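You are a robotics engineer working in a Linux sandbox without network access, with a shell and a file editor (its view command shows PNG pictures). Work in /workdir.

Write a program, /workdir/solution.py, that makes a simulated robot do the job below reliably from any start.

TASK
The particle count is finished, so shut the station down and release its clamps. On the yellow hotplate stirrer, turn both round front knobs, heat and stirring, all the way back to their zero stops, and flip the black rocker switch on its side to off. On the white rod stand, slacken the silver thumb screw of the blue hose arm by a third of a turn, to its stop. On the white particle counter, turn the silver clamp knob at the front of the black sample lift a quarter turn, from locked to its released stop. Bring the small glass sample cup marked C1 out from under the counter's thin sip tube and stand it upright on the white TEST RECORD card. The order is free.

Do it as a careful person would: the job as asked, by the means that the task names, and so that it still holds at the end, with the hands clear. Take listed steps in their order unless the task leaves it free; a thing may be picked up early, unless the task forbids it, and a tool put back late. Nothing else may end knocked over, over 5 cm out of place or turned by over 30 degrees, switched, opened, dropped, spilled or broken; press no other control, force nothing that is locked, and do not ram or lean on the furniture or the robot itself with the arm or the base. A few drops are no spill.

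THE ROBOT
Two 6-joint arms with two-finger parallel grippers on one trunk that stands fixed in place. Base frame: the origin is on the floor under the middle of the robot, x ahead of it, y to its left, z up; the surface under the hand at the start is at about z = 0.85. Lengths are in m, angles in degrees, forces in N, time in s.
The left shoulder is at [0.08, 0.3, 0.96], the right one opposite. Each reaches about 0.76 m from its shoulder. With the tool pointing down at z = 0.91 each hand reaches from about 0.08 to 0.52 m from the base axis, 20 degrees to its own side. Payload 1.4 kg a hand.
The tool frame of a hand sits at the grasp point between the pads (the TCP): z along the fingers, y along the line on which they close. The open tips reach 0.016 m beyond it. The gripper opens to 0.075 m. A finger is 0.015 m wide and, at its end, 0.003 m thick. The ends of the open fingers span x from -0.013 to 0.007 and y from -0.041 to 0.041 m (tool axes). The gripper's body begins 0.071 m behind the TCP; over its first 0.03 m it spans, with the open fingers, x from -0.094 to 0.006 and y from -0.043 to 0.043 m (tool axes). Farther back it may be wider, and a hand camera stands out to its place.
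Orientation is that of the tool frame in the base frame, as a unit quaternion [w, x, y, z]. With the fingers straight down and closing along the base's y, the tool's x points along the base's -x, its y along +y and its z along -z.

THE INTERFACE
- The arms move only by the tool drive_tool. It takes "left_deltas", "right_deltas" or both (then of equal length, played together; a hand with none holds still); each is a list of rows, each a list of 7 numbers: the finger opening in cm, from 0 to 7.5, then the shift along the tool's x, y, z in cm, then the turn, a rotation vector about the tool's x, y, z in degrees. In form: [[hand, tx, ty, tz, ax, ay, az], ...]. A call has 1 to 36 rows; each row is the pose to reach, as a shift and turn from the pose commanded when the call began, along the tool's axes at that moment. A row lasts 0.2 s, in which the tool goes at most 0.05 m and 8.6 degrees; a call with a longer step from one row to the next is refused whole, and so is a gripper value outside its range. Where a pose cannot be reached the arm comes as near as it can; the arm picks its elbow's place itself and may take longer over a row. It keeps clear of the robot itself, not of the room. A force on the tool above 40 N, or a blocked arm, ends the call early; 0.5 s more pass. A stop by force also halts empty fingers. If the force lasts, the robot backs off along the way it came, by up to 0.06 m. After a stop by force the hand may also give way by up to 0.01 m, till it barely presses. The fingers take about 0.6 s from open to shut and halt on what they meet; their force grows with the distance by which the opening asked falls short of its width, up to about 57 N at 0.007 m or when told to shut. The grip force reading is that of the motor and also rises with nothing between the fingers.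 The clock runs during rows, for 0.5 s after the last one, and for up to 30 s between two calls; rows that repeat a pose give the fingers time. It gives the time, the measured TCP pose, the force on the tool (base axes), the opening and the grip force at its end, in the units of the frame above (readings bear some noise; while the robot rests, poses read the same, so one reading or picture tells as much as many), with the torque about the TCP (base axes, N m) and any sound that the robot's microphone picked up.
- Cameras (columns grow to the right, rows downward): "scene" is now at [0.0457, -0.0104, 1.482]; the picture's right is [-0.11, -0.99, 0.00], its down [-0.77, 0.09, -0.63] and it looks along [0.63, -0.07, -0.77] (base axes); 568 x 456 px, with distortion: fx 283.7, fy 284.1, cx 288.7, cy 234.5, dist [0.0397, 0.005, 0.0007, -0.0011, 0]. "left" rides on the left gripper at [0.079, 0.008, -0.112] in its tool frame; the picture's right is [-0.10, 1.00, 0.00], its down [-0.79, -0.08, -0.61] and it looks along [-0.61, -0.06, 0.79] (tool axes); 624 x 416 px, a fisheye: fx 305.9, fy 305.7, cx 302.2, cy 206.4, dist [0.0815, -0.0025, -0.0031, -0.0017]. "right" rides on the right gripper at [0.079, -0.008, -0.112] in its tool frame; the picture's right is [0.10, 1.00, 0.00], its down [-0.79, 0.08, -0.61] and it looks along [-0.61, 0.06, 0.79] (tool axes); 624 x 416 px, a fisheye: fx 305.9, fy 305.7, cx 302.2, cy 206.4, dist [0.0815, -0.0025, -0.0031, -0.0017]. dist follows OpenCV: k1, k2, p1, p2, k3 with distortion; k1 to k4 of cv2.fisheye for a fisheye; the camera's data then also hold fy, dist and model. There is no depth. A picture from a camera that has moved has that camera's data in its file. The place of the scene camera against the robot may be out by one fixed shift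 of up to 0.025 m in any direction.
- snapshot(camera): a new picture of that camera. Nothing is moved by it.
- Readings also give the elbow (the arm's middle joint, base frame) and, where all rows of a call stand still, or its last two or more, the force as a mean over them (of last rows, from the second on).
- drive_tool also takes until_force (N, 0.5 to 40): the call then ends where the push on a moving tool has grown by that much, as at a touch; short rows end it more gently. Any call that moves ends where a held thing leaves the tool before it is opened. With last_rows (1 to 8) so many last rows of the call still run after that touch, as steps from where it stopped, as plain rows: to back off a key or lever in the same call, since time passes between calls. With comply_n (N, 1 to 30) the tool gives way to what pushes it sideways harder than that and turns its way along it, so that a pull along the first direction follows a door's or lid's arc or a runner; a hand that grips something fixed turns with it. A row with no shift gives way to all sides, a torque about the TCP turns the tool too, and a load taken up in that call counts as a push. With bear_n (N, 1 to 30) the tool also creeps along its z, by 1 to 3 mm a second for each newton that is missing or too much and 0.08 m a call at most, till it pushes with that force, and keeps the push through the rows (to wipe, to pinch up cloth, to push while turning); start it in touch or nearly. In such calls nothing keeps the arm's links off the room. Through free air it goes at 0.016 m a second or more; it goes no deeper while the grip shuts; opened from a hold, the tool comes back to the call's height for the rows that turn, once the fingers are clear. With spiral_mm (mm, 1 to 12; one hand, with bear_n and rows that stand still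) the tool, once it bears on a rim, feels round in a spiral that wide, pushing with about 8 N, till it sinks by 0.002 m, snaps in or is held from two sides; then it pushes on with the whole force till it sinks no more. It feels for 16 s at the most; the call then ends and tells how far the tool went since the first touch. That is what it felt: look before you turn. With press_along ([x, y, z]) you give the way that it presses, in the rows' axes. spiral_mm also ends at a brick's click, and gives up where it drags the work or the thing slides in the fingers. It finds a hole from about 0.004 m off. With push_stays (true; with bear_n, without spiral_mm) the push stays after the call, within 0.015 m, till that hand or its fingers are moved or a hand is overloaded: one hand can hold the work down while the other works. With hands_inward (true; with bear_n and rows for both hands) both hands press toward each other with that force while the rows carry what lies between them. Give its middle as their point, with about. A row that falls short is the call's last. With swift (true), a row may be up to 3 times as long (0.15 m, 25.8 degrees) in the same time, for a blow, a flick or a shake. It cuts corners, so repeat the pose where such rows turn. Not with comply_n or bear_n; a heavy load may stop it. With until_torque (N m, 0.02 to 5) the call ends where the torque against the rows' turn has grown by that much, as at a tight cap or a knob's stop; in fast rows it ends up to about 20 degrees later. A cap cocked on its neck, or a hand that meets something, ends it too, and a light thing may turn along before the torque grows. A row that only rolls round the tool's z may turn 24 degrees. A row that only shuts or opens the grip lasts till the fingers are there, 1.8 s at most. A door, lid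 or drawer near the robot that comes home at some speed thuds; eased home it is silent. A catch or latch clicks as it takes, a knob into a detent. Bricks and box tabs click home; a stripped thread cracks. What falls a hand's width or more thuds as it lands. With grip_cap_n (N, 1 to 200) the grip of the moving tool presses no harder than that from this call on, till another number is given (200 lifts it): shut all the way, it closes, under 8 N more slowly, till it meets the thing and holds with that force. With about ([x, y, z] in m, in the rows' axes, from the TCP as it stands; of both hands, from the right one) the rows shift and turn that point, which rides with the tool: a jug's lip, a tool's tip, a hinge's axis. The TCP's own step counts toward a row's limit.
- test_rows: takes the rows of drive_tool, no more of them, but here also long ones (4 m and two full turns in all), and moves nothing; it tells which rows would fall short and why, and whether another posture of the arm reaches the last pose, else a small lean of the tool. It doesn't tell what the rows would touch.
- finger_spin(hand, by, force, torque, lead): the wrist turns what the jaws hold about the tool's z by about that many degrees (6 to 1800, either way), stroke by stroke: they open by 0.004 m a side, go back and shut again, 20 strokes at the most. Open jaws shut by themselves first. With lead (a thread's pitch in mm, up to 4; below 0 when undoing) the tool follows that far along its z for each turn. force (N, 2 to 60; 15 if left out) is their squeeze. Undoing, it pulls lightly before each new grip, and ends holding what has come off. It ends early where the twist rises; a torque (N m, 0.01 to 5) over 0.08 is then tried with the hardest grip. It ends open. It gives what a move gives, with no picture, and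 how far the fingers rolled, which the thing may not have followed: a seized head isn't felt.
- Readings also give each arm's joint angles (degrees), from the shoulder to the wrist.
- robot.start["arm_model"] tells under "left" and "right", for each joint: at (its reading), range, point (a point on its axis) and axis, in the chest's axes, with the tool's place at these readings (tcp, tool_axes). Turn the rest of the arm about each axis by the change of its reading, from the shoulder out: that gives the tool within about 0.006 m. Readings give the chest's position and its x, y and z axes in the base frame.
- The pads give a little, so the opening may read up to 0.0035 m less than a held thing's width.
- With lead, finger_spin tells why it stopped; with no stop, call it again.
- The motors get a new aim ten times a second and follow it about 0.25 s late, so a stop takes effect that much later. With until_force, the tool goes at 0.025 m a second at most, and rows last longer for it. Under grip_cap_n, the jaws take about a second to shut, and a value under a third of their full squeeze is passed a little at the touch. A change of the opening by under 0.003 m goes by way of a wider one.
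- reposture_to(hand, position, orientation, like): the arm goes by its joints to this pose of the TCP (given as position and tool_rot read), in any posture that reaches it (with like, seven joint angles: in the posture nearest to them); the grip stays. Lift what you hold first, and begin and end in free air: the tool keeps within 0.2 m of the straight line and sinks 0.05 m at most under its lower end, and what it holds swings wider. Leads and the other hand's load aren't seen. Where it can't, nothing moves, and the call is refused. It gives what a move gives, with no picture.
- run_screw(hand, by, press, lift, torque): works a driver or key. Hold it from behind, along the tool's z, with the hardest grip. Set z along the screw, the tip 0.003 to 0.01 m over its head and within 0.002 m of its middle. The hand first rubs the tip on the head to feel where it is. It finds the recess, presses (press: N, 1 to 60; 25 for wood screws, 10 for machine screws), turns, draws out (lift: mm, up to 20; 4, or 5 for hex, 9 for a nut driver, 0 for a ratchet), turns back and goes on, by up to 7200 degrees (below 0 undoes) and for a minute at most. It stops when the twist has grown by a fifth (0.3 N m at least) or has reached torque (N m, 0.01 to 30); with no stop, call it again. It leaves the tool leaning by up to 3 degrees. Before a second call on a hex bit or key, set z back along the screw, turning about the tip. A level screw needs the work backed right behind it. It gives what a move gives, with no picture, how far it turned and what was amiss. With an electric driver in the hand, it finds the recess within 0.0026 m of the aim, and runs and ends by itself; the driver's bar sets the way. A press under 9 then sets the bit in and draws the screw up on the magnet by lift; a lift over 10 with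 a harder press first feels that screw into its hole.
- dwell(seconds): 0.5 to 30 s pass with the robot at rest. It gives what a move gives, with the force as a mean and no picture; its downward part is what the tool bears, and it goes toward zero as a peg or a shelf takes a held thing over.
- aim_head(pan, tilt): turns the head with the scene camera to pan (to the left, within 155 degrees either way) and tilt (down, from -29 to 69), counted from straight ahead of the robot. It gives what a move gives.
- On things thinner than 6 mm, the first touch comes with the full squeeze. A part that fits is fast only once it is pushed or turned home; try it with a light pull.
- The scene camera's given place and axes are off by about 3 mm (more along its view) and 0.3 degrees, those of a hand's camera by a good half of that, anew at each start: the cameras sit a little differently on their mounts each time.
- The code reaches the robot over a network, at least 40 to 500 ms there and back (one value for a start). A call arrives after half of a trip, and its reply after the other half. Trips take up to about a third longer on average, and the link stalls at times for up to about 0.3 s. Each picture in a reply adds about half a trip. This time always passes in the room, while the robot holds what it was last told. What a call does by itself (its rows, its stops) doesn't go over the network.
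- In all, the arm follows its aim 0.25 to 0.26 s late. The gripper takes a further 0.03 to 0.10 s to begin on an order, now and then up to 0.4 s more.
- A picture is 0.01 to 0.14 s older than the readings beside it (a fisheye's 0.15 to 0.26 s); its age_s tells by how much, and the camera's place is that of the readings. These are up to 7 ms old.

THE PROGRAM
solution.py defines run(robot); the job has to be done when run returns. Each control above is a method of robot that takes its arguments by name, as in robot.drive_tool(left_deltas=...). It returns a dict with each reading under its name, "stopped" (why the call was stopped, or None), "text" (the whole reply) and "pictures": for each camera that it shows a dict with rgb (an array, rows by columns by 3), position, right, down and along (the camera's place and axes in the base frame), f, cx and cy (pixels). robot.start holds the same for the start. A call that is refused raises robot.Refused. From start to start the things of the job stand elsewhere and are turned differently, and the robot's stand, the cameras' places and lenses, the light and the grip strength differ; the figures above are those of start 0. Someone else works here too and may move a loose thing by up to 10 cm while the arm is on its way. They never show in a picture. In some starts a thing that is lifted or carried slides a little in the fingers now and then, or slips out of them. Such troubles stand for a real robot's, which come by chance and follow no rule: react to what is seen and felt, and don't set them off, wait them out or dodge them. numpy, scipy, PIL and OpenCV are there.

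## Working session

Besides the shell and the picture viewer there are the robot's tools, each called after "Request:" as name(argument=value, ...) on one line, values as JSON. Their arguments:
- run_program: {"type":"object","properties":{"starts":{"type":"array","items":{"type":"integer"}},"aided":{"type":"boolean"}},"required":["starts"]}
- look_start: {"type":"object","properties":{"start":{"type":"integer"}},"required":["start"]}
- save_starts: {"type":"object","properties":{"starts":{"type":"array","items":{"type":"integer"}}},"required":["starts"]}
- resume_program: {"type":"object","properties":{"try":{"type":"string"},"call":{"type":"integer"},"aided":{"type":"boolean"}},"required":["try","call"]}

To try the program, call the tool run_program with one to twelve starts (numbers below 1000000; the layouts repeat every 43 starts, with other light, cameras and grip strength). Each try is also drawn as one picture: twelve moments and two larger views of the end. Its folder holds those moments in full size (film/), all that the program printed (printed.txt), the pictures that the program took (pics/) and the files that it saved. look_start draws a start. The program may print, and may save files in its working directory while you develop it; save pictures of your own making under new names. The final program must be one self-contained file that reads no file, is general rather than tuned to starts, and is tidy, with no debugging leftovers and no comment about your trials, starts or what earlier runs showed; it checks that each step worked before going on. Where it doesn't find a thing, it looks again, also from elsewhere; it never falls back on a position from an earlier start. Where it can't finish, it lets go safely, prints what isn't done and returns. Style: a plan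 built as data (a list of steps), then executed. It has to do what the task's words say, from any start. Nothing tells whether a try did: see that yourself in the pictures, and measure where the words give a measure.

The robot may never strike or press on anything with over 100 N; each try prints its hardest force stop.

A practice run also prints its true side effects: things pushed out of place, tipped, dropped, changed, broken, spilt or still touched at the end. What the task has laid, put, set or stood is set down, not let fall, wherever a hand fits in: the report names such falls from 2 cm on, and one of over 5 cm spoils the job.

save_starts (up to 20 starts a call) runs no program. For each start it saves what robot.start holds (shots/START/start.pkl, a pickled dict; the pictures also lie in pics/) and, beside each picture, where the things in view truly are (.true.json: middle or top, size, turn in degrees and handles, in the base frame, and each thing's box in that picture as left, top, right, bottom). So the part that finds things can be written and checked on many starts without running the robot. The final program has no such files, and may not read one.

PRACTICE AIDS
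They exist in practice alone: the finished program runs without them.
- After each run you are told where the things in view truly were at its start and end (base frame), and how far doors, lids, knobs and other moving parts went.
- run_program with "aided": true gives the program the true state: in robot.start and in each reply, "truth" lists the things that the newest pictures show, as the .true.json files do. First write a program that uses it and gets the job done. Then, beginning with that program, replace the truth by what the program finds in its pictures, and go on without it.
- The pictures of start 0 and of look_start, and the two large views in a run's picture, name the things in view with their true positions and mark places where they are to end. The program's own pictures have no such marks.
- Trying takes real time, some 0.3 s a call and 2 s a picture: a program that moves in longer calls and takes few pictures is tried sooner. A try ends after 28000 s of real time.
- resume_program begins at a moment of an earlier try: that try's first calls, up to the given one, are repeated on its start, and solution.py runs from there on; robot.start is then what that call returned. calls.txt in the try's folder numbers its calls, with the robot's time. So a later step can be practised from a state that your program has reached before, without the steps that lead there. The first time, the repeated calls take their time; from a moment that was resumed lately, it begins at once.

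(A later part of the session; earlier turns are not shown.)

```bash
cd /workdir && cat src/d1_fit.py src/d2_models.py
```

```text
# ---------------------------------------------------------------- fitting edge models to pictures

LIGHT, WARMTH = 0, 1
DIRECTIONS = 16
EDGE = np.dtype([("point", float, 3), ("along", float, 3), ("facing", float, (2, 3)),
                 ("radius", float), ("channel", int), ("sign", int), ("weight", float)])


def edge(corners, channel=LIGHT, sign=0, facing=(), radius=0.0, step=0.005, weight=1.0,
         frame=np.eye(4)):
    """Samples along a line of corners.

    `sign` tells whether the channel is higher (1) or lower (-1) on its left, or either (0).
    It shows only from the side of each `facing` direction. With a radius, it is the
    right-hand outline of a rod along that line.
    """
    corners = carry(frame, corners)
    lengths = np.r_[0, np.cumsum(np.linalg.norm(np.diff(corners, axis=0), axis=1))]
    count = max(round(lengths[-1] / step), 1)
    marks = (np.arange(count) + 0.5) * lengths[-1] / count
    samples = np.zeros(count, EDGE)
    samples["point"] = np.transpose([np.interp(marks, lengths, axis) for axis in corners.T])
    samples["along"] = unit(np.diff(corners, axis=0))[np.searchsorted(lengths, marks) - 1]
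    samples["facing"][:, :len(facing)] = unit(np.reshape(facing, (-1, 3))) @ frame[:3, :3].T
    for name, value in dict(radius=radius, channel=channel, sign=sign, weight=weight).items():
        samples[name] = value
    return samples


def rod(corners, radius, *arguments, **options):
    """Both outlines of a rod, or of a thin line; their left is the inside."""
    return np.r_[edge(corners, *arguments, radius=radius, **options),
                 edge(corners[::-1], *arguments, radius=radius, **options)]


def ring(radius, z=0.0, start=0.0, end=360.0):
    """Corners of an anticlockwise arc about the z axis; the radius may vary along it."""
    angles = np.radians(np.linspace(start, end, 121))
    return np.c_[radius * np.cos(angles), radius * np.sin(angles), np.full(121, z)]


def rectangle(xs, ys, z=0.0):
    return [(xs[i], ys[j], z) for i, j in ((0, 0), (1, 0), (1, 1), (0, 1), (0, 0))]


class Picture:
    """A camera picture with its lens and its edges; `free` marks where no arm is in the way.

    `frame` is the camera's pose: first as reported, later as it is believed to be.
    """

    def __init__(self, camera, data):
        axes = Rotation.from_matrix(np.c_[data["right"], data["down"], data["along"]])
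        self.camera = camera
        self.frame = self.reported = shift(data["position"]) @ turn(axes.as_rotvec(degrees=True))
        self.focal = float(data["f"]), float(data["fy"])
        self.centre = float(data["cx"]), float(data["cy"])
        self.fisheye = data["model"] == "fisheye"
        self.lens = [float(k) for k in data["dist"][:4 if self.fisheye else 2]]
        self.slack = 4 if self.fisheye else 2
        self.rgb = np.asarray(data["rgb"], np.float32)
        self.size = np.array(self.rgb.shape[1::-1])
        total = self.rgb.sum(-1)
        self.channels = [np.sqrt(total / 3 + 20),
                         4 * (self.rgb[..., 0] - self.rgb[..., 2]) / (total + 60)]
        self.slopes = np.array([
            [cv2.Sobel(cv2.GaussianBlur(channel, (0, 0), 0.7), -1, *order, scale=1 / 8)
             for order in ((1, 0), (0, 1))] for channel in self.channels])
        self.free = np.pad(np.ones(self.size[::-1] - 6, np.uint8), 3)
        self.joints = self.mount = None

    def ride_on(self, tool, joints, opening):
        """Note the hand that carries the camera, and hide its fingers."""
        self.joints, self.mount = joints, inverse(tool) @ self.frame
        parts = [[(x, sign * (opening / 2 + y), z) for z, back, front, thickness in FINGER
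                  for x in (back, front) for y in (0, thickness)]
                 + [(0.016, sign * (opening / 2 + 0.025), -0.068)] for sign in (-1, 1)]
        parts.append(list(product((0.01, -0.01), (-0.048, 0, 0.048), (-0.066, -0.11))))
        for part in parts:
            outline = cv2.convexHull(self.project(carry(tool, part)).astype(np.int32))
            cv2.fillConvexPoly(self.free, outline, 0)
        self.free = cv2.erode(self.free, np.ones((9, 9), np.uint8))

    def hide_balls(self, centres, radii):
        depths = carry(inverse(self.frame), centres)[:, 2]
        for pixel, depth, radius in zip(self.project(centres), depths, radii):
            if depth > 0.1:
                cv2.circle(self.free, tuple(map(int, pixel)), int(self.focal[0] * radius / depth), 0, -1)

    def through_lens(self, points):
        """Pixels of points given in the camera's frame."""
        x, y, z = np.moveaxis(points, -1, 0)
        out = np.sqrt(x * x + y * y) + 1e-9
        ideal = np.arctan2(out, z) if self.fisheye else out / np.maximum(z, 0.01)
        squared, bend = np.minimum(ideal, 1.6) ** 2, 0
        for k in self.lens[::-1]:
            bend = (bend + k) * squared
        scale = ideal * (1 + bend) / out
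        return np.stack([x * scale * self.focal[0] + self.centre[0],
                         y * scale * self.focal[1] + self.centre[1]], -1)

    def project(self, points):
        return self.through_lens(carry(inverse(self.frame), points))

    def at_height(self, pixels, z):
        """The points at height z that lie behind these pixels of the head camera."""
        flat = (np.asarray(pixels, float) - self.centre) / self.focal
        straight = flat
        for _ in range(5):
            squared = (straight ** 2).sum(-1, keepdims=True)
            straight = flat / (1 + squared * (self.lens[0] + squared * self.lens[1]))
        rays = np.c_[straight, np.ones(len(straight))] @ self.frame[:3, :3].T
        return self.frame[:3, 3] + rays * (z - self.frame[2, 3]) / rays[:, 2:]

    def cells(self, pixels):
        """Flat indices of the nearest pixels; those outside the picture land on its border."""
        u, v = (np.clip(pixels[..., k] + 0.5, 0, int(self.size[k]) - 1).astype(np.int32) for k in (0, 1))
        return v * self.size[0] + u

    def shows(self, pixels):
        return self.free.ravel()[self.cells(pixels)] > 0

    def sample(self, image, pixels):
        return map_coordinates(image, [pixels[..., 1], pixels[..., 0]], order=1, mode="nearest")

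    def trace(self, edges, poses):
        """For each pose: the edge points in the camera's frame, their left in the picture,
        and whether they face the camera."""
        T = inverse(self.frame) @ poses
        sight = edges["point"] - inverse(T)[..., None, :3, 3]
        distance = np.linalg.norm(sight, axis=-1, keepdims=True)
        right = np.cross(sight, edges["along"])
        off_axis = np.linalg.norm(right, axis=-1, keepdims=True)
        radius = edges["radius"][:, None]
        radius = np.hypot(radius, (radius > 0) * distance * 0.8 / self.focal[0])
        points = edges["point"] + right * radius / np.sqrt(
            np.maximum(off_axis ** 2 - radius ** 2, 1e-6))
        ahead = carry(T, points + 0.001 * edges["along"])
        points = carry(T, points)
        left = unit(self.through_lens(ahead) - self.through_lens(points))[..., ::-1] * [1, -1]
        facing = np.einsum("...nj,nkj->...nk", sight / distance, edges["facing"])
        seen = ((facing <= -0.08 * np.abs(edges["facing"]).max(-1)).all(-1)
                & (off_axis > 0.25 * distance)[..., 0])
        return points, left, seen

    @cached_property
    def nearby_edges(self):
        """By channel, signedness and direction: how much more of an edge lies near each
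        pixel than lies about there anyway."""
        def above_chance(near):
            return 100 * self.free * (cv2.GaussianBlur(near, (0, 0), self.slack / 2)
                                      - 0.8 * cv2.blur(near, (10 * self.slack + 1,) * 2))

        disc = cv2.getStructuringElement(cv2.MORPH_ELLIPSE, (2 * self.slack - 1,) * 2)
        maps = np.zeros((2, 2, DIRECTIONS, *self.free.shape), np.int8)
        for channel, (du, dv) in enumerate(self.slopes):
            for k in range(DIRECTIONS // 2):
                cos, sin = np.float32([f(2 * np.pi * k / DIRECTIONS) for f in (np.cos, np.sin)])
                across, aslant = du * cos + dv * sin, dv * cos - du * sin
                up, down = (cv2.dilate(edge_strength(sign * across, aslant) * self.free, disc)
                            for sign in (1, -1))
                maps[channel, 0, k::DIRECTIONS // 2] = above_chance(np.maximum(up, down))
                maps[channel, 1, k::DIRECTIONS // 2] = above_chance(up), above_chance(down)
        return maps.ravel()

    def rough_scores(self, edges, pose, pivot, steps):
        """How well the edges fit, to within a few pixels, after each small step from a pose."""
        points, left, seen = self.trace(edges, pose)
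        edges, points, left = edges[seen], points[seen], left[seen]
        angle = np.arctan2(left[:, 1], left[:, 0]) + np.pi * (edges["sign"] < 0)
        plane = ((2 * edges["channel"] + (edges["sign"] != 0)) * DIRECTIONS
                 + np.round(angle / (2 * np.pi) * DIRECTIONS).astype(int) % DIRECTIONS)
        axes = self.frame[:3, None, :3]
        levers = points - carry(inverse(self.frame) @ pose, pivot)
        basis = np.float32([points, *(axes + 0 * points), *np.radians(np.cross(axes, levers))])
        return np.concatenate([
            self.nearby_edges[plane * self.free.size + self.cells(self.through_lens(
                np.tensordot(np.float32(np.c_[np.ones(len(some)), some]), basis, 1)))] @ edges["weight"]
            for some in np.array_split(steps, len(steps) // 200 + 1)]) / 100

    def match(self, edges, poses, reach):
        """Search across each edge: its place and left, the best edge's offset and strength,
        and the weight of those in view."""
        points, left, seen = self.trace(edges, poses)
        pixels = self.through_lens(points)
        steps = np.arange(-reach - 0.5, reach + 0.6, 0.5)
        probes = pixels[..., None, :] + steps[:, None] * left[..., None, :]
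        channel = np.broadcast_to(edges["channel"][:, None], probes.shape[:-1])
        slope = np.stack([map_coordinates(slopes, [channel, probes[..., 1], probes[..., 0]], order=1)
                          for slopes in self.slopes.swapaxes(0, 1)], -1)
        across = (slope * left[..., None, :]).sum(-1)
        aslant = (slope * (left[..., ::-1] * [1, -1])[..., None, :]).sum(-1)
        sign = edges["sign"][:, None]
        across = np.where(sign == 0, np.abs(across), sign * across)
        before, here, after = across[..., :-2], across[..., 1:-1], across[..., 2:]
        strength = edge_strength(here, aslant[..., 1:-1]) * ((here >= before) & (here > after))
        offset = steps[1:-1] + 0.25 * (after - before) / np.maximum(2 * here - before - after, 1e-6)
        best = np.argmax(strength * np.maximum(here, 0) ** 0.25
                         * np.exp(-0.5 * (steps[1:-1] / reach * 1.3) ** 2), -1)[..., None]
        offset, strength = (np.take_along_axis(a, best, -1)[..., 0] for a in (offset, strength))
        return (pixels, left, np.clip(offset, -reach, reach), strength,
                edges["weight"] * seen * self.shows(pixels))


def edge_strength(across, aslant):
    """From 0 to 1: how clearly a slope runs across an edge."""
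    across = np.maximum(across, 0) ** 2
    return across / (across + 6 * aslant ** 2 + 0.02)


@dataclass
class Fit:
    """A fitted pose as a step from a guess. `support` is the weight of the edges that were
    found where they should be, and `share` their part of all those in view."""
    guess: np.ndarray
    step: np.ndarray
    covariance: np.ndarray
    share: float
    support: float


def moved(poses, pivot, steps):
    """Poses after steps (shift, then rotation vector, in base axes) about a point of theirs."""
    centre = (poses @ np.r_[pivot, 1])[..., :3]
    return shift(centre + steps[..., :3]) @ turn(steps[..., 3:]) @ shift(-centre) @ poses


def likely_steps(covariance, pace):
    """A grid of the shifts that a covariance allows, each with the turns that may go with it."""
    variances, axes = np.linalg.eigh(covariance[:3, :3])
    reach = 3.2 * np.sqrt(variances) + pace
    shifts = np.transpose(grid(*[pace * np.arange(-(r // pace), r // pace + 1) for r in reach]))
    shifts = shifts[np.linalg.norm(shifts / reach, axis=1) <= 1.05] @ axes.T
    gain = covariance[3:, :3] @ inverse(covariance[:3, :3] + pace ** 2 * np.eye(3))
    variances, axes = np.linalg.eigh(covariance[3:, 3:] - gain @ covariance[:3, 3:])
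    twists = [0 * X] + [sign * 1.2 * np.sqrt(variance) * axis for sign in (-1, 1)
                        for variance, axis in zip(variances, axes.T) if variance > 4]
    return np.concatenate([np.c_[shifts, shifts @ gain.T + twist] for twist in twists])


def fit_edges(picture, edges, pivot, guesses, covariance, candidates=10):
    """The pose near one of the guesses at which a model's edges lie best on the picture's."""
    guesses = np.reshape(guesses, (-1, 4, 4))
    stiffness = inverse(covariance)

    def surprise(steps):
        return np.einsum("ki,ij,kj->k", steps, stiffness, steps)

    distance = np.linalg.norm(carry(guesses, [pivot])[:, 0] - picture.frame[:3, 3], axis=-1)
    pace = 1.4 * picture.slack * np.median(distance) / picture.focal[0]
    tried = likely_steps(covariance, pace)
    sparse = edges[::len(edges) // 200 + 1]
    scores = np.array([picture.rough_scores(sparse, guess, pivot, tried) for guess in guesses])
    scores -= 0.3 * np.log1p(surprise(tried))
    origins, steps = [], []
    for _ in range(candidates):
        g, k = np.unravel_index(np.argmax(scores), scores.shape)
        origins.append(guesses[g])
        steps.append(tried[k])
        scores[g, np.linalg.norm(tried[:, :3] - tried[k, :3], axis=1) < 1.8 * pace] = -np.inf
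    origins, steps = np.array([*origins, origins[0]]), np.array([*steps, np.zeros(6)])

    nudges = np.diag(np.r_[[1e-4] * 3, [0.02] * 3])
    for reach in np.maximum(picture.slack * np.array([2, 1.5, 1.5, 1, 1, 0.75, 0.5, 0.5]), 1.5):
        pixels, left, offset, strength, weight = picture.match(edges, moved(origins, pivot, steps), reach)
        nudged = moved(origins[:, None], pivot, steps[:, None] + nudges)
        change = picture.through_lens(picture.trace(edges, nudged)[0]) - pixels[:, None]
        jacobian = (change * left[:, None]).sum(-1) / nudges.diagonal()[:, None]
        prior = stiffness / np.maximum(surprise(steps) / 16, 1)[:, None, None]
        update = np.zeros_like(steps)
        for _ in range(4):
            miss = offset - np.einsum("kin,ki->kn", jacobian, update)
            trust = 0.3 * weight * strength / (1 + (miss / (0.35 * reach)) ** 2) ** 2 / (reach / 2) ** 2
            weighted = jacobian * trust[:, None]
            information = weighted @ jacobian.transpose(0, 2, 1)
            update = np.linalg.solve(information + prior,
                                     weighted @ offset[..., None] - prior @ steps[..., None])[..., 0]
        steps = steps + update
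    support, weight = agreement(picture, edges, moved(origins, pivot, steps))
    best = np.argmax(support - 0.2 * weight - 8 * np.log1p(surprise(steps) / 16))
    return Fit(origins[best], steps[best], inverse(information[best] + stiffness),
               support[best] / max(weight[best], 1), support[best])


def agreement(picture, edges, poses):
    """The weight of the edges found where they should be, and of all those in view."""
    _, _, offset, strength, weight = picture.match(edges, poses, 2.0)
    return (weight * strength * np.exp(-0.5 * offset ** 2)).sum(-1), weight.sum(-1)


# ---------------------------------------------------------------- edge models of the things

DISPLAY = (0.0284, 0.0492), (0.0299, 0.0849)
KNOB_TOP = 0.0165


def mm(*corners):
    return np.array(corners) / 1000


def mirrored(edges):
    """The same edges on the other side of y = 0."""
    edges = edges.copy()
    edges["point"] *= [1, -1, 1]
    edges["along"] *= [-1, 1, -1]
    edges["facing"] *= [1, -1, 1]
    return edges


def hotplate_edges():
    yellow = dict(channel=WARMTH, sign=1, step=0.008)
    marks = dict(channel=WARMTH, sign=-1, facing=[Z], frame=PANEL)
    knob = dict(facing=[Z], frame=PANEL @ shift(0, 0.042, 0), weight=0.6)
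    side = np.r_[
        edge(mm((62, 97, -3), (-28, 97, -3)), facing=[Z, -Y], radius=0.0044, frame=PANEL, **yellow),
        edge(mm((325, 100.5, 41), (88, 100.5, 41), (62.5, 100.5, 47.7)), facing=[Y], **yellow),
        edge(mm((20, 100.5, 35.4), (-15, 100.5, 22.3)), facing=[Y], **yellow),
        edge(mm((110, 90.5, 64), (300, 90.5, 64)), facing=[Z, Y], weight=0.6, **yellow),
        edge(rectangle(*DISPLAY), **marks),
        edge(ring(0.0152, KNOB_TOP), **knob),
        edge(ring(0.0175, 0.001), **knob)]
    switch = shift(0.127, 0.105, 0.0515) @ turn(X, -90)
    return np.r_[
        side, mirrored(side),
        edge(mm((-29, 95, -5.7), (-29, -95, -5.7)), facing=[Z], radius=0.0044, frame=PANEL, **yellow),
        edge(mm((103, -85, 64), (103, 85, 64)), facing=[Z], **yellow),
        edge(rectangle((0.0245, 0.0362), (-0.0192, 0.0192)), **marks),
        edge(rectangle((-0.0107, 0.0107), (-0.0052, 0.0052)), WARMTH, -1, [Z], step=0.002, frame=switch)]


def stand_edges():
    screw = shift(0, 0, SCREW_Z) @ turn(Y, -90)
    hose = mm((13, 20, 316), (15.8, 55, 327), (21.8, 92, 340.4), (23.7, 106, 342.3), (26, 122, 339.7))
    return np.r_[
        rod(mm((10.6, -20, 215), (10.6, -20, 284)), 0.0072, sign=1),
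        rod(mm((10.6, -20, 326), (10.6, -20, 410)), 0.0072, sign=1),
        edge(ring(0.0117, 0.019), step=0.002, frame=screw),
        edge(rectangle((-0.008, 0.0155), (-0.032, 0.0136), -0.001), step=0.003, frame=screw),
        rod(hose, 0.0058, WARMTH, -1, step=0.004),
        rod(mm((26.3, 137.1, 332.1), (25.6, 141.9, 326.2)), 0.0072, WARMTH, 1, step=0.002),
        rod(mm((25, 145.9, 321.2), (24, 153.1, 312.3)), 0.0041, WARMTH, 1, step=0.002)]


def stand_outline():
    """The stand as the head camera makes it out."""
    return np.r_[
        stand_edges()[::2],
        rod(mm((10.6, -20, 40), (10.6, -20, 215)), 0.0072, sign=1, step=0.012),
        rod(mm((10.6, -20, 410), (10.6, -20, 600)), 0.0072, sign=1, step=0.012),
        edge(rectangle((-0.0375, 0.2075), (-0.115, 0.035), 0.024), step=0.015)]


def star_edges(turned):
    """The five lobes of the clamp knob, after it has been turned so far anticlockwise."""
    lobes = 0.0172 + 0.0027 * np.cos(5 * np.radians(np.linspace(0, 360, 121)))
    face = shift(-0.0516, 0, 0.052) @ turn(Y, -90) @ turn(Z, turned - 90)
    return edge(ring(lobes), step=0.002, frame=face)


def counter_edges():
    back = ring(0.0128, 0.0235, 0, 90) + (0.0216, 0.1407, 0)
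    front = ring(0.0128, 0.0196, 90, 180) + (-0.0366, 0.1407, 0)
    return np.r_[
        edge([(0.0344, 0.03, 0.0235), *back, (-0.0366, 0.1535, 0.0235)], sign=-1, facing=[Z]),
        edge([*front, (-0.0494, 0.03, 0.0196)], sign=-1, facing=[-X]),
        rod(mm((7.2, 0.4, 36), (7.2, 0.4, 68)), 0.0186, sign=-1, step=0.004),
        edge(ring(0.0179, 0.0704, 250, 110) + (0.0072, 0.0004, 0), sign=-1, facing=[-X], step=0.003),
        rod(mm((5.8, 0.4, 78), (5.8, 0.4, 270)), 0.0131, step=0.01),
        rod(mm((-7.3, 99, 69), (-7.5, 101.9, 115)), 0.0013, sign=1, step=0.006),
        edge(mm((-15.7, 190, 282.4), (-15.7, -35, 282.4)), sign=1, step=0.012),
        edge(mm((-15.7, -40.4, 285), (-15.7, -40.4, 440)), step=0.012),
        edge(rectangle((0.2828, 0.3058), (-0.0282, 0.0207)), WARMTH, 1,
             frame=shift(-0.0157, 0, 0) @ turn(Y, -90))]


def counter_outline():
    """The counter as the head camera makes it out."""
    return np.r_[
        counter_edges(),
        edge(rectangle((-0.0157, 0.325), (-0.0404, 0.196), 0.445), step=0.018),
        edge(mm((-15.7, 196, 285), (-15.7, 196, 440)), step=0.012)]


def cup_edges():
    return np.r_[rod(ring(0.0272, 0.0355), 0.0011, sign=1),
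                 rod(ring(0.0263, 0.0021), 0.0015, sign=1, weight=0.7),
                 rod(mm((0, 0, 4), (0, 0, 33)), 0.0284, step=0.003)]


def card_border():
    return edge(rectangle(*np.outer(CARD_HALF, (-1, 1)), CARD_THICKNESS), sign=1, step=0.007)


def card_edges():
    lines = [rod(mm((-55, y, 2), (55, y, 2)), 0.0003, sign=-1, step=0.012)
             for y in (8.7, 0.4, -7.9, -16.2, -24.5)]
    letters = [rod(mm((x, 17, 2), (x, 25.5, 2)), 0.0011, sign=-1, step=0.003)
               for x in (-45.3, -39.3, -18.5, -9, 1, 31.3, 41.3)]
    title = rod(mm((-48, 21.1, 2), (48, 21.1, 2)), 0.0045, sign=-1, step=0.006)
    return np.concatenate([card_border(), *lines, *letters, title])


def card_outline():
    """The card as the head camera makes it out: its title is a dark bar."""
    return np.r_[card_border(), rod(mm((-48, 21, 2), (48, 21, 2)), 0.004, sign=-1, step=0.004)]


@dataclass
class Model:
    """The point about which a thing is fitted; its edges, and the least share of them that
    counts as seeing it, for a hand camera (near) and for the head camera (far)."""
    pivot: tuple
    near: np.ndarray
    near_share: float
    far: np.ndarray
    far_share: float


MODELS = {
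    "hotplate": Model((0.02, 0, 0.05), hotplate_edges(), 0.22, hotplate_edges(), 0.33),
    "stand": Model((-0.015, 0, SCREW_Z), stand_edges(), 0.3, stand_outline(), 0.45),
    "counter": Model((-0.044, 0, 0.052), counter_edges(), 0.3, counter_outline(), 0.38),
    "cup": Model((0, 0, 0.02), cup_edges(), 0.35, cup_edges(), 0.6),
    "card": Model((0, 0, 0), card_edges(), 0.3, card_outline(), 0.42),
}
```

```bash
cd /workdir && cat src/d3_belief.py src/d4_read.py; ls runs; grep -v "settle>glide\|>travel" runs/010_start86/printed.txt | sed 's/  */ /g' | cut -c1-190
```

```text
# ---------------------------------------------------------------- what is believed about robot and things

# Standard deviations (m, degrees). The last six of an arm or of the head are play, which
# changes from picture to picture.
ARM_SPREAD = np.r_[0.008, 0.005, 0.004, [0.4] * 3, 0.5, 0.8, 0.8, 3, 2, 3, [0.0013] * 3, [0.45] * 3]
HEAD_SPREAD = np.r_[[0.012] * 3, [0.4] * 3, [0.002] * 3, [0.15] * 3]
LEAST_SUPPORT = 22


def standing(across, yaw, height=0.001):
    """Standard deviations of the pose of a thing that stands upright."""
    return np.array([across, across, height, 0.15, 0.15, yaw])


class Belief:
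    """A Kalman filter over the errors of the arms and of the head, and the poses of the things."""

    def __init__(self):
        self.spreads = {"left": ARM_SPREAD, "right": ARM_SPREAD, "scene": HEAD_SPREAD,
                        **{name: standing(0.012, 3) for name in MODELS}}
        ends = np.cumsum([len(spread) for spread in self.spreads.values()])
        self.part = {name: np.arange(end - len(spread), end)
                     for (name, spread), end in zip(self.spreads.items(), ends)}
        self.mean = np.zeros(ends[-1])
        self.covariance = np.diag(np.concatenate(list(self.spreads.values())) ** 2)
        self.origin = {}
        self.posture = {}
        self.star_turned = 0.0

    def arm(self, side):
        return Arm(side, self.mean[self.part[side]])

    def pose(self, name, mean=None):
        mean = self.mean if mean is None else mean
        return moved(self.origin[name], MODELS[name].pivot, mean[self.part[name]])

    def camera(self, picture, mean):
        errors = mean[self.part[picture.camera]]
        if picture.camera in SIDES:
            return Arm(picture.camera, errors).tool(picture.joints) @ picture.mount
        return moved(picture.reported, 0 * X, errors[:6] + errors[6:])

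    def blur(self, indices, spread, keep=1.0):
        self.mean[indices] *= keep
        self.covariance[indices] *= keep
        self.covariance[:, indices] *= keep
        self.covariance[indices, indices] += np.square(spread)

    def put(self, name, pose, spread):
        """Start afresh with a thing, from a guess at its pose."""
        self.origin[name] = pose
        self.blur(self.part[name], spread, keep=0.0)

    def lower(self, name, distance, spread):
        """A thing has sunk by about this much."""
        self.origin[name] = shift(0, 0, -distance) @ self.origin[name]
        self.blur(self.part[name][2:3], spread)

    def take_in(self, picture):
        """Allow for the play that has changed since this camera's last picture."""
        keep = 0.0
        if picture.camera in SIDES:
            before = self.posture.get(picture.camera, picture.joints)
            keep = 0.75 * np.exp(-np.linalg.norm(picture.joints - before) / 25)
            self.posture[picture.camera] = picture.joints
        self.blur(self.part[picture.camera][-6:],
                  self.spreads[picture.camera][-6:] * np.sqrt(1 - keep ** 2), keep)
        picture.frame = self.camera(picture, self.mean)

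    def apparent_step(self, picture, name, mean):
        """How far from its expected pose a thing would seem to be if `mean` were true, and
        how that changes with the state."""
        pivot, expected = MODELS[name].pivot, self.pose(name)

        def step(state):
            T = picture.frame @ inverse(self.camera(picture, state)) @ self.pose(name, state)
            return np.r_[carry(T, pivot) - carry(expected, pivot), rotvec(T @ inverse(expected))]

        here, slopes = step(mean), np.zeros((6, len(mean)))
        for k in np.r_[self.part[picture.camera], self.part[name]]:
            slopes[:, k] = (step(mean + 1e-5 * np.eye(len(mean))[k]) - here) / 1e-5
        return here, slopes

    def fit(self, picture, name, guesses=None):
        """Fit a thing within what is unknown about it; None where it is not made out."""
        model = MODELS[name]
        edges, share = (model.near, model.near_share) if picture.fisheye else (model.far, model.far_share)
        if name == "counter":
            edges = np.r_[edges, star_edges(self.star_turned)]
        slopes = self.apparent_step(picture, name, self.mean)[1]
        fit = fit_edges(picture, edges, model.pivot, self.pose(name) if guesses is None else guesses,
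                        slopes @ self.covariance @ slopes.T)
        return fit if fit.share > share and fit.support > LEAST_SUPPORT else None

    def update(self, picture, name, fit):
        mean = self.mean
        for _ in range(3):
            step, slopes = self.apparent_step(picture, name, mean)
            expected = slopes @ self.covariance @ slopes.T
            gain = self.covariance @ slopes.T @ inverse(expected)
            mean = self.mean + gain @ (fit.step - step + slopes @ (mean - self.mean))
        self.covariance -= gain @ (expected - fit.covariance) @ gain.T
        self.covariance = (self.covariance + self.covariance.T) / 2
        self.mean = mean
        picture.frame = self.camera(picture, mean)

    def observe(self, picture, name, doubt=0.0):
        """Learn from a thing in a picture, if it is made out there. `doubt` widens the search."""
        before = self.covariance.copy()
        for part in (picture.camera, name):
            self.blur(self.part[part], doubt * self.spreads[part])
        fit = self.fit(picture, name)
        if fit:
            self.update(picture, name, fit)
        else:
            self.covariance = before
        return fit

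    def search(self, picture, name, guesses, spread):
        """As observe(), for a thing that may be anywhere near any of the guesses."""
        before = self.mean.copy(), self.covariance.copy(), dict(self.origin)
        self.put(name, guesses[len(guesses) // 2], spread)
        fit = self.fit(picture, name, guesses)
        if fit:
            self.put(name, moved(fit.guess, MODELS[name].pivot, fit.step * [1, 1, 0, 0, 0, 1]), 2 * spread)
            fit = self.observe(picture, name)
        if not fit:
            self.mean, self.covariance, self.origin = before
        return fit


# ---------------------------------------------------------------- reading pictures

# For each device: the hues of a striking part, where that part is, and its area in view.
LANDMARKS = {"hotplate": ((38, 68), (0.035, 0, 0.045), 0.022),
             "stand": ((12, 38), (0.025, 0.145, 0.324), 0.0003),
             "counter": ((42, 75), (-0.016, -0.004, 0.294), 0.0006)}


def landmark_guesses(picture, name):
    """For each patch in a head picture that may be a device's landmark: poses for the device."""
    (low, high), point, area = LANDMARKS[name]
    hue, saturation, value = cv2.split(cv2.cvtColor(picture.rgb / 255, cv2.COLOR_RGB2HSV))
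    mask = picture.free * ((low < hue) & (hue < high) & (saturation > 0.45) & (value > 0.35))
    _, _, stats, centres = cv2.connectedComponentsWithStats(mask)
    places = picture.at_height(centres[1:], BENCH_Z + point[2])
    depths = carry(inverse(picture.frame), places)[:, 2]
    misfits = np.abs(np.log(stats[1:, cv2.CC_STAT_AREA] * (depths / picture.focal[0]) ** 2 / area))
    misfits[(depths < 0) | (np.hypot(*places.T[:2]) > 1.2)] = np.inf
    return [shift(places[k]) @ turn(Z, np.degrees(np.arctan2(places[k, 1], places[k, 0]))
                                    + np.arange(-72, 73, 9)) @ shift(-np.array(point))
            for k in np.argsort(misfits)[:3] if misfits[k] < 2]


def brightness(picture, frame, points):
    """Brightness of the picture at points given in `frame`; None unless they are in plain view."""
    pixels = picture.project(carry(frame, points))
    if picture.shows(pixels).mean() > 0.97:
        return picture.sample(picture.rgb[..., :2].mean(-1), pixels)


def pointer_angle(picture, hotplate, dial):
    """How far a hotplate knob is from zero, by the direction of the dark line on its top."""
    points = np.transpose(grid(*[np.linspace(-0.015, 0.015, 76)] * 2))
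    points = points[np.hypot(*points.T) < 0.0145]
    top = hotplate @ dial.frame @ shift(0, 0, -0.0067) @ turn(Y, 180)
    light = brightness(picture, top, np.c_[points, np.zeros(len(points))])
    if light is None:
        raise Trouble(f"the {dial.name} is hidden")
    dark = 1 - light / np.median(light)
    weights = np.maximum(dark - 0.55 * dark.max(), 0)
    middle = np.average(points, axis=0, weights=weights + 1e-12)
    variances, axes = np.linalg.eigh(np.cov(points.T, aweights=weights + 1e-12))
    way = axes[:, 1] * np.sign(axes[:, 1] @ middle)
    if dark.max() < 0.15 or variances[0] > 0.3 * variances[1] or way @ unit(middle) < 0.95:
        raise Trouble(f"the pointer of the {dial.name} cannot be made out")
    way += unit(middle)
    return 135 - np.degrees(np.arctan2(way[1], way[0]))


def displays_lit(picture, hotplate):
    """Whether the hotplate's displays show figures."""
    (low, high), (inner, outer) = DISPLAY
    x, y = grid(np.linspace(low + 0.004, high - 0.004, 12), np.linspace(inner + 0.004, outer - 0.004, 48))
    lights = [brightness(picture, hotplate @ PANEL, np.c_[x, sign * y, 0 * x]) for sign in (1, -1)]
    contrasts = [1 - np.percentile(light, 4) / np.percentile(light, 70)
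                 for light in lights if light is not None]
    if not contrasts:
        raise Trouble("the displays are hidden")
    return max(contrasts) > 0.25


def star_angle(picture, counter, expected):
    """The turn of the clamp knob; of those that look alike, the nearest to the expected one."""
    angles = expected + np.arange(-36, 36, 2)
    supports = np.array([agreement(picture, star_edges(angle), counter)[0] for angle in angles])
    phase = np.angle(np.sum(supports ** 3 * np.exp(1j * np.radians(5 * (angles - expected)))))
    return expected + np.degrees(phase) / 5


003_start4
005_start4
006_start4
007_start4
008_start0
009_start1
009_start10
009_start29
009_start34
010_start86
 1 1.7 l survey>glide lag [-1.1 -0.1 -0.9] rot [0. 0.2 0. ] op 74.9 F [-1.1, 0.1, -2.7] M [0.01, -0.05, 0.01] z 0.9641
 2 3.4 r survey>glide lag [-0.5 -0.7 -1.3] rot [0. 0.6 0.1] op 74.8 F [0.5, 0.5, -1.5] M [-0.01, -0.05, 0.0] z 0.9637
 6 FIT scene hotplate ok 0.50 92 m2 0.8 step [ 8.8 4.9 5.2 0. -0.1 -2.3] n 17 1.6s
 6 FIT scene hotplate ok 0.49 92 m2 0.1 step [ 1.3 0.4 4. -0. -0.1 -0.7] n 1 0.4s
 6 FIT scene stand ok 0.62 130 m2 0.2 step [ 0.9 2.6 -1.5 0.1 0.1 -1. ] n 17 0.4s
 6 FIT scene stand ok 0.63 133 m2 0.2 step [ 1.3 0.1 -2.3 0.1 0.1 -0.3] n 1 0.2s
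 6 FIT scene counter ok 0.56 194 m2 1.4 step [ 7.5 -4.6 -3.7 0.1 -0.1 -1.4] n 17 0.5s
 6 FIT scene counter ok 0.57 199 m2 1.9 step [ 0. 0.4 -4.8 -0.1 -0.2 -0.6] n 1 0.3s
 9 FIT left hotplate ok 0.55 106 m2 1.8 step [-13.3 0.2 -5. -1.8 2.3 2.3] n 1 1.5s
 9 RES pointer_angle 120.48741513796429 0.0s
 9 RES plan_stroke left 135 lean 0 0.1s
 12 FIT left hotplate ok 0.50 86 m2 0.6 step [ 1.4 1. 0.2 -0. -0. 0.1] n 1 0.7s
 15 FIT left hotplate ok 0.30 48 m2 0.8 step [ 1.1 -0.1 0.7 -0.2 -0. 0.1] n 1 1.1s
 23 44.4 l zero_knob>turn_dial>squeeze lag [ 0.6 0.9 -1.9] rot [-0.2 0.3 0.1] op 32.6 F [-0.5, 0.1, 1.1] M [0.03, 0.08, 0.02] z 0.9110
STOPPED 24 stopped in row 27 (left hand): the torque grew by the amount asked; the commanded pose is now the measured one
 24 53.1 l zero_knob>turn_dial lag [0. 0. 0.] rot [ 0. -0. -0.] op 31.5 F [-3.5, 0.6, -1.6] M [-0.09, -0.01, -0.05] z 0.9127
 25 54.1 l zero_knob>turn_dial>let_go lag [ 0. -0.1 0. ] rot [ 0. 0. -0.] op 31.5 F [-2.7, 0.2, -0.5] M [-0.06, -0.06, -0.05] z 0.9127
 26 55.6 l zero_knob>turn_dial>let_go lag [-0.1 0.5 0.8] rot [-0.2 0.1 0. ] op 56.8 F [-4.6, 0.6, -1.6] M [-0.02, -0.03, 0.01] z 0.9135
 27 57.5 l zero_knob>turn_dial>let_go lag [ 0.4 0.4 -1.4] rot [0. 0.4 0.2] op 56.8 F [1.6, 0.0, -1.6] M [-0.02, -0.07, -0.04] z 0.9737
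 27 RES turn_dial (np.float64(122.46853619622195), True) 2.3s
 30 FIT left hotplate ok 0.54 104 m2 0.5 step [-1.2 -0.2 -0.5 -0. 0.2 -0.1] n 1 0.7s
 30 RES pointer_angle 1.6747457698389496 0.0s
 33 FIT left hotplate ok 0.53 103 m2 0.3 step [-0.2 -0.6 -0.2 -0.1 0. -0.1] n 1 1.2s
 33 RES pointer_angle 133.81390425011034 0.0s
 33 RES plan_stroke left 149 lean 0 0.2s
 36 FIT left hotplate ok 0.53 70 m2 0.4 step [ 0.9 0.4 0.6 0. -0.1 0. ] n 1 0.8s
 39 FIT left hotplate ok 0.33 42 m2 0.6 step [ 1. 0.3 0.2 -0.1 -0. 0. ] n 1 0.9s
 44 86.3 l zero_knob>turn_dial>squeeze lag [-0.9 1.5 -0.2] rot [0. 0.6 0.1] op 31.9 F [-1.5, 0.1, 0.2] M [0.01, -0.08, 0.03] z 0.9121
STOPPED 45 stopped in row 30 (left hand): the torque grew by the amount asked; the commanded pose is now the measured one
 45 94.9 l zero_knob>turn_dial lag [0. 0. 0.] rot [-0. -0. -0.] op 31.3 F [-3.4, 2.3, -0.4] M [-0.05, 0.01, -0.01] z 0.9141
 46 96.0 l zero_knob>turn_dial>let_go lag [ 0. -0.1 0.1] rot [ 0. 0. -0.] op 31.3 F [-2.1, 1.2, 0.1] M [-0.06, -0.05, -0.03] z 0.9142
 47 97.5 l zero_knob>turn_dial>let_go lag [-0. -0.1 0.1] rot [ 0.1 -0.1 0.1] op 56.6 F [-0.1, -0.2, 0.2] M [0.0, -0.02, 0.0] z 0.9143
 48 99.3 l zero_knob>turn_dial>let_go lag [ 0.7 -0.2 -1.6] rot [-0.5 0. -0. ] op 56.6 F [-0.3, -0.7, -1.5] M [-0.06, -0.03, -0.04] z 0.9744
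 48 RES turn_dial (np.float64(137.0742537281947), True) 2.4s
 51 FIT left hotplate ok 0.54 104 m2 1.1 step [-0.4 1.6 -0.3 0.1 0.1 0.3] n 1 0.8s
 51 RES pointer_angle 5.343178208949382 0.0s
 51 RES plan_stroke left 25 lean 0 0.1s
 54 FIT left hotplate ok 0.53 98 m2 0.8 step [-0.7 -0.8 -0.7 -0.1 -0. -0.1] n 1 0.9s
 57 FIT left hotplate ok 0.48 85 m2 2.4 step [-0.2 1.9 -0.5 0. -0.1 0.2] n 1 0.8s
 60 119.1 l zero_knob>turn_dial>squeeze lag [ 0.7 -1.6 -2.9] rot [ 0.6 -0. -0.1] op 32.9 F [-6.1, 1.5, 0.0] M [-0.05, -0.07, 0.0] z 0.9106
STOPPED 61 stopped in row 3 (left hand): the torque grew by the amount asked; the commanded pose is now the measured one
 61 120.3 l zero_knob>turn_dial lag [0. 0. 0.] rot [-0. -0. 0.] op 32.4 F [-3.5, 2.2, -1.9] M [-0.05, 0.08, 0.04] z 0.9109
 62 121.4 l zero_knob>turn_dial>let_go lag [ 0. -0.1 0.1] rot [ 0.1 -0. -0. ] op 32.4 F [-3.5, 0.9, -0.4] M [-0.05, -0.02, 0.0] z 0.9109
 63 122.9 l zero_knob>turn_dial>let_go lag [0.1 0.1 0.1] rot [ 0.1 -0. -0.1] op 56.3 F [-2.6, 1.2, -0.6] M [-0.02, -0.01, -0.01] z 0.9109
 64 124.8 l zero_knob>turn_dial>let_go lag [ 0.6 -0.5 -1.9] rot [0.2 0.4 0.3] op 56.3 F [0.8, -0.7, -2.5] M [-0.05, -0.01, -0.08] z 0.9713
 64 RES turn_dial (np.float64(4.926206308253213), True) 2.1s
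 67 FIT left hotplate ok 0.54 105 m2 0.3 step [-0.1 0.6 -0. -0. 0.1 0.1] n 1 0.7s
 67 RES pointer_angle 4.876587065444937 0.0s
 67 RES plan_press left [ 0.58 -0.69 -0.42] 0.1s
 70 FIT left hotplate ok 0.42 71 m2 1.2 step [ 1.4 1.1 0.2 -0.2 0. 0.1] n 1 0.7s
 74 FIT left hotplate ok 0.54 32 m2 0.0 step [ 0. -0. 0.2 -0. -0. -0. ] n 1 1.1s
 79 147.3 l switch_off>press_switch>glide lag [ 2.4 12. -4.7] rot [-1.6 -0. -0.2] op 0.0 F [-3.0, 2.5, -0.7] M [-0.01, -0.11, -0.06] z 0.9039
 80 149.2 l switch_off>press_switch>glide lag [1.3 0.9 1.3] rot [-0.4 0. -0. ] op 0.0 F [-6.2, -1.5, 0.3] M [0.01, -0.03, 0.05] z 0.9098
 81 151.1 l switch_off>press_switch>glide lag [ 2. 0.9 -2.3] rot [-0.2 0.1 -0.1] op 0.0 F [5.8, 1.8, -0.2] M [0.04, 0.01, 0.07] z 0.9311
 84 FIT left hotplate ok 0.53 102 m2 0.3 step [-0.7 -0.4 -0.5 -0.1 0.2 -0. ] n 1 0.8s
 84 RES displays_lit False 0.0s
 84 RES plan_stroke left 135 lean 0 0.1s
 87 FIT left stand ok 0.65 142 m2 1.5 step [ 7.6 -1.6 -3. -0.3 0.3 0.2] n 1 0.7s
 87 RES plan_stroke left 135 lean 0 0.1s
 90 FIT left stand ok 0.50 89 m2 0.1 step [-0.2 -0.1 0.3 -0.1 -0. -0. ] n 1 0.6s
 93 FIT left stand ok 0.50 84 m2 5.3 step [ 1.7 3. 0.2 -0.1 -0.1 0.5] n 1 1.0s
 96 179.0 l slacken_screw>turn_dial>squeeze lag [ 0.6 -0.5 -1.4] rot [ 0.2 0.1 -0.1] op 24.4 F [-2.6, 2.0, 1.4] M [-0.01, -0.05, 0.0] z 1.1511
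STOPPED 97 stopped in row 27 (left hand): the torque grew by the amount asked; the commanded pose is now the measured one
 97 189.0 l slacken_screw>turn_dial lag [0. 0. 0.] rot [ 0. 0. -0.] op 24.4 F [-4.4, 3.0, 0.7] M [-0.04, 0.13, 0.03] z 1.1224
 98 190.1 l slacken_screw>turn_dial>lower_until_it_rests>glide lag [ 0.1 -0.1 3.6] rot [ 0.1 0. -0.1] op 24.4 F [0.5, -0.9, 0.3] M [0.07, -0.06, 0.02] z 1.1220
 99 191.2 l slacken_screw>turn_dial>lower_until_it_rests>glide lag [-0. -0.4 3.4] rot [ 0.1 0. -0.1] op 24.4 F [0.0, 0.4, 1.4] M [0.03, -0.05, -0.08] z 1.1178
100 192.3 l slacken_screw>turn_dial>lower_until_it_rests>glide lag [-0.1 -0.8 2.2] rot [ 0.1 0. -0.1] op 24.4 F [-0.4, 0.9, 0.7] M [0.04, -0.08, -0.07] z 1.1126
101 193.4 l slacken_screw>turn_dial>lower_until_it_rests>glide lag [-0.4 -0.6 1.7] rot [ 0.1 0. -0.1] op 24.4 F [0.4, 0.4, 1.6] M [0.04, -0.04, -0.03] z 1.1081
102 194.5 l slacken_screw>turn_dial>lower_until_it_rests>glide lag [-0.1 -0.2 2.1] rot [ 0.1 0. -0.1] op 24.4 F [0.8, 1.1, 2.0] M [0.15, -0.01, 0.02] z 1.1045
103 195.6 l slacken_screw>turn_dial>lower_until_it_rests>glide lag [-0. -0.2 3.5] rot [ 0.1 -0.1 -0.1] op 24.4 F [0.1, -0.3, 1.2] M [0.1, 0.09, -0.12] z 1.1019
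104 196.7 l slacken_screw>turn_dial>lower_until_it_rests>glide lag [ 0. -0.1 5.7] rot [ 0.4 -0.2 -0.3] op 24.4 F [0.4, -1.5, 1.0] M [0.11, 0.02, -0.08] z 1.1001
105 197.8 l slacken_screw>turn_dial>lower_until_it_rests>glide lag [-0. -0.3 7.1] rot [ 0.5 -0.3 -0.4] op 24.4 F [0.7, 0.5, 2.2] M [0.1, 0.03, -0.08] z 1.0975
106 198.9 l slacken_screw>turn_dial>lower_until_it_rests>glide lag [ 0.3 -0.3 8.7] rot [ 0.5 -0.4 -0.5] op 24.4 F [-3.4, 2.5, -0.1] M [0.0, -0.17, -0.14] z 1.0951
107 200.0 l slacken_screw>turn_dial>lower_until_it_rests>glide lag [ 0.2 -0. 11.4] rot [ 0.5 -0.4 -0.5] op 24.4 F [-2.1, 1.5, 1.7] M [0.07, -0.15, -0.16] z 1.0938
108 201.3 l slacken_screw>turn_dial>let_go lag [0. 0.4 1.3] rot [-0.1 0. -0.1] op 24.4 F [-3.4, 2.0, 0.0] M [-0.08, -0.26, -0.09] z 1.0951
109 202.8 l slacken_screw>turn_dial>let_go lag [ 0.1 -0. 4.3] rot [-0. -0.3 -0.2] op 46.4 F [-1.2, 0.0, -2.1] M [-0.01, -0.05, -0.06] z 1.0981
110 204.7 l slacken_screw>turn_dial>let_go lag [1.4 0.3 1.6] rot [ 0.2 -0.3 -0.3] op 46.4 F [8.2, -5.6, 0.8] M [0.1, 0.13, -0.08] z 1.1031
110 RES turn_dial (np.float64(121.44654369659565), True) 3.1s
113 FIT left stand ok 0.63 134 m2 0.8 step [ -0.1 -1.4 -10.8 -0.1 0.1 -0.1] n 1 0.9s
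117 FIT right counter ok 0.70 131 m2 1.7 step [-8.4 -8.8 -8. -1.3 2.5 1.7] n 1 0.7s
117 FIT right cup ok 0.82 111 m2 0.7 step [ -4.1 -12.9 -0.4 0.1 0.1 -0.2] n 27 0.5s
117 FIT right cup ok 0.83 111 m2 0.1 step [-0.1 -0. -0.4 0.1 0.1 0. ] n 1 0.3s
120 FIT scene card ok 0.83 88 m2 0.3 step [-12.5 17.4 0.1 0. -0. -2.1] n 48 2.5s
120 FIT scene card ok 0.83 88 m2 0.0 step [-0.1 0. 0.2 -0. -0. -0. ] n 1 0.4s
123 FIT right card ok 0.73 162 m2 0.6 step [-3.5 -0.7 0.8 0.6 0.3 0.3] n 1 0.6s
123 FIT right card ok 0.73 162 m2 0.5 step [ 0. -0. 0.8 0.6 0.3 0. ] n 1 0.4s
123 RES cup_is_on_card False [-170.8 0.2 23.2] 0.0s
123 RES plan_haul right [ 0.75 -0.24 -0.62] op 0.075 card True cup in C [-0.011 0.107 0.024] 0.5s
126 FIT right cup ok 0.76 99 m2 1.0 step [ -4.4 -15.9 -0.4 0.1 0. -0.2] n 27 0.8s
126 FIT right cup ok 0.76 99 m2 0.1 step [ 0. -0. -0.4 0.2 0. -0. ] n 1 0.2s
129 FIT right cup ok 0.62 77 m2 0.9 step [ -3.6 -15.8 -0.5 0. 0.1 -0.1] n 27 1.2s
129 FIT right cup ok 0.62 77 m2 0.0 step [ 0. -0. -0.5 0. 0. 0. ] n 1 0.3s
132 251.3 r move_cup>haul_cup>squeeze lag [ 2.3 -0.1 2.1] rot [-0.6 -0.3 -0.1] op 55.1 F [-3.4, 0.5, 0.7] M [0.01, 0.04, -0.02] z 0.8984
141 FIT right card ok 0.53 117 m2 0.5 step [-2.5 1.6 0.5 0.3 0.1 -0.6] n 1 0.8s
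141 FIT right card ok 0.54 117 m2 0.3 step [-0. 0. 0.5 0.3 0.1 0. ] n 1 0.5s
142 266.2 r move_cup>haul_cup>lower_until_it_rests>glide lag [-1.3 0. -2.4] rot [ 0.1 0.4 -0.4] op 55.1 F [0.1, 0.0, 1.3] M [-0.02, 0.03, -0.03] z 0.8846
143 267.3 r move_cup>haul_cup>lower_until_it_rests>glide lag [-1.4 -0.1 -2.9] rot [ 0.1 0.4 -0.5] op 55.1 F [0.2, 0.9, 2.2] M [-0.01, 0.04, -0.02] z 0.8801
144 268.4 r move_cup>haul_cup>lower_until_it_rests>glide lag [-1.5 0.1 -2.9] rot [ 0.2 0.5 -0.4] op 55.1 F [0.5, 0.8, 1.4] M [-0.03, 0.08, 0.04] z 0.8761
145 269.5 r move_cup>haul_cup>lower_until_it_rests>glide lag [0.6 0.8 1. ] rot [-0.1 -0.1 0.1] op 55.1 F [-1.9, -1.3, 3.9] M [0.0, 0.19, 0.01] z 0.8760
146 270.6 r move_cup>haul_cup>lower_until_it_rests>glide lag [4.1 2.1 5.5] rot [-0.4 -1. 0.6] op 55.1 F [-1.8, 0.3, 4.2] M [0.04, 0.16, 0.05] z 0.8765
147 271.7 r move_cup>haul_cup>let_go lag [1.4 1.5 1.7] rot [-0.4 -0.5 -0. ] op 55.1 F [1.5, -0.9, -2.3] M [0.04, -0.01, 0.04] z 0.8782
148 273.2 r move_cup>haul_cup>let_go lag [1.6 1.3 1.9] rot [-0.5 -0.4 -0.1] op 74.8 F [0.8, 1.0, -2.4] M [0.01, -0.01, 0.0] z 0.8784
149 275.1 r move_cup>haul_cup>let_go lag [-1. -1. -1.6] rot [0.1 0.3 0.1] op 74.8 F [1.4, -0.4, -1.8] M [0.09, -0.07, 0.12] z 0.9177
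152 FIT right cup ok 0.61 82 m2 0.1 step [-2. -1. -0.4 0. 0.1 -0. ] n 27 0.8s
152 FIT right cup ok 0.61 82 m2 0.0 step [ 0. 0. -0.5 0. 0.1 0. ] n 1 0.2s
155 FIT right card ok 0.53 117 m2 1.1 step [ 9.7 -0.1 -0.3 0.2 0. 0.4] n 1 0.4s
155 FIT right card ok 0.53 118 m2 0.1 step [-0. -0. -0.3 0.2 0.1 0. ] n 1 0.2s
155 RES cup_is_on_card True [1.9 1.5 2.2] 0.0s
155 RES plan_stroke right 105 lean 34 0.3s
158 FIT right counter ok 0.64 150 m2 7.0 step [-2.2 -4.9 -4.7 -0.6 0.2 -0.3] n 1 0.7s
162 FIT right counter ok 0.64 145 m2 1.5 step [ 0.2 -1.5 0.1 -0.2 0.1 -0.2] n 1 0.8s
167 305.8 r release_clamp>turn_dial>squeeze lag [ 1.5 -0.2 3.6] rot [-0.5 -0.2 -0.4] op 42.7 F [-1.9, 0.5, 1.4] M [-0.03, -0.04, -0.06] z 0.9040
STOPPED 168 stopped in row 19 (right hand): the torque grew by the amount asked; the commanded pose is now the measured one
168 311.9 r release_clamp>turn_dial lag [0. 0. 0.] rot [ 0. -0. -0.] op 42.7 F [-2.0, 1.4, -0.3] M [-0.04, -0.12, -0.15] z 0.9061
169 313.0 r release_clamp>turn_dial>let_go lag [-0.1 -0.4 -0. ] rot [ 0.2 0.1 -0.1] op 42.7 F [-1.5, 0.3, -0.1] M [-0.03, -0.23, -0.08] z 0.9061
170 314.5 r release_clamp>turn_dial>let_go lag [-0. -0.4 0.2] rot [ 0.2 0. -0.5] op 61.9 F [-0.2, -0.3, -0.4] M [0.0, 0.0, 0.06] z 0.9063
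171 316.5 r release_clamp>turn_dial>let_go lag [0.9 1. 1.5] rot [-0.1 -0.5 -0.1] op 61.9 F [3.5, -1.8, -1.7] M [-0.03, -0.09, 0.11] z 0.9443
171 RES turn_dial (np.float64(88.1621081954311), True) 2.1s
174 FIT right counter ok 0.77 143 m2 0.3 step [-0.4 -0.6 0.2 0. 0.1 -0.2] n 1 0.9s
174 RES star_angle 87.66598052762448 0.0s
177 FIT right cup ok 0.61 82 m2 0.4 step [-0.6 1.2 -1.6 0.1 0.2 0. ] n 27 0.8s
177 FIT right cup ok 0.61 82 m2 0.3 step [ 0.3 0. -1.8 -0. 0.1 0. ] n 1 0.3s
180 FIT right card ok 0.54 120 m2 0.1 step [0.1 0.2 0.3 0.1 0.1 0. ] n 1 0.6s
180 FIT right card ok 0.54 120 m2 0.1 step [-0. -0. 0.4 0.1 0.1 0. ] n 1 0.3s
180 RES cup_is_on_card True [2.6 1.3 0.4] 0.0s
ARM left [-1.5 -1.6 1.4 0. -0.1 -0.2 -0.3 -0.2 0.7 -2.4 -1.9 2.5]
ARM right [ 1. 2.2 0.1 -0.1 -0.5 0.1 0.2 -0.4 1. -2.7 0.6 2.6]
 
```

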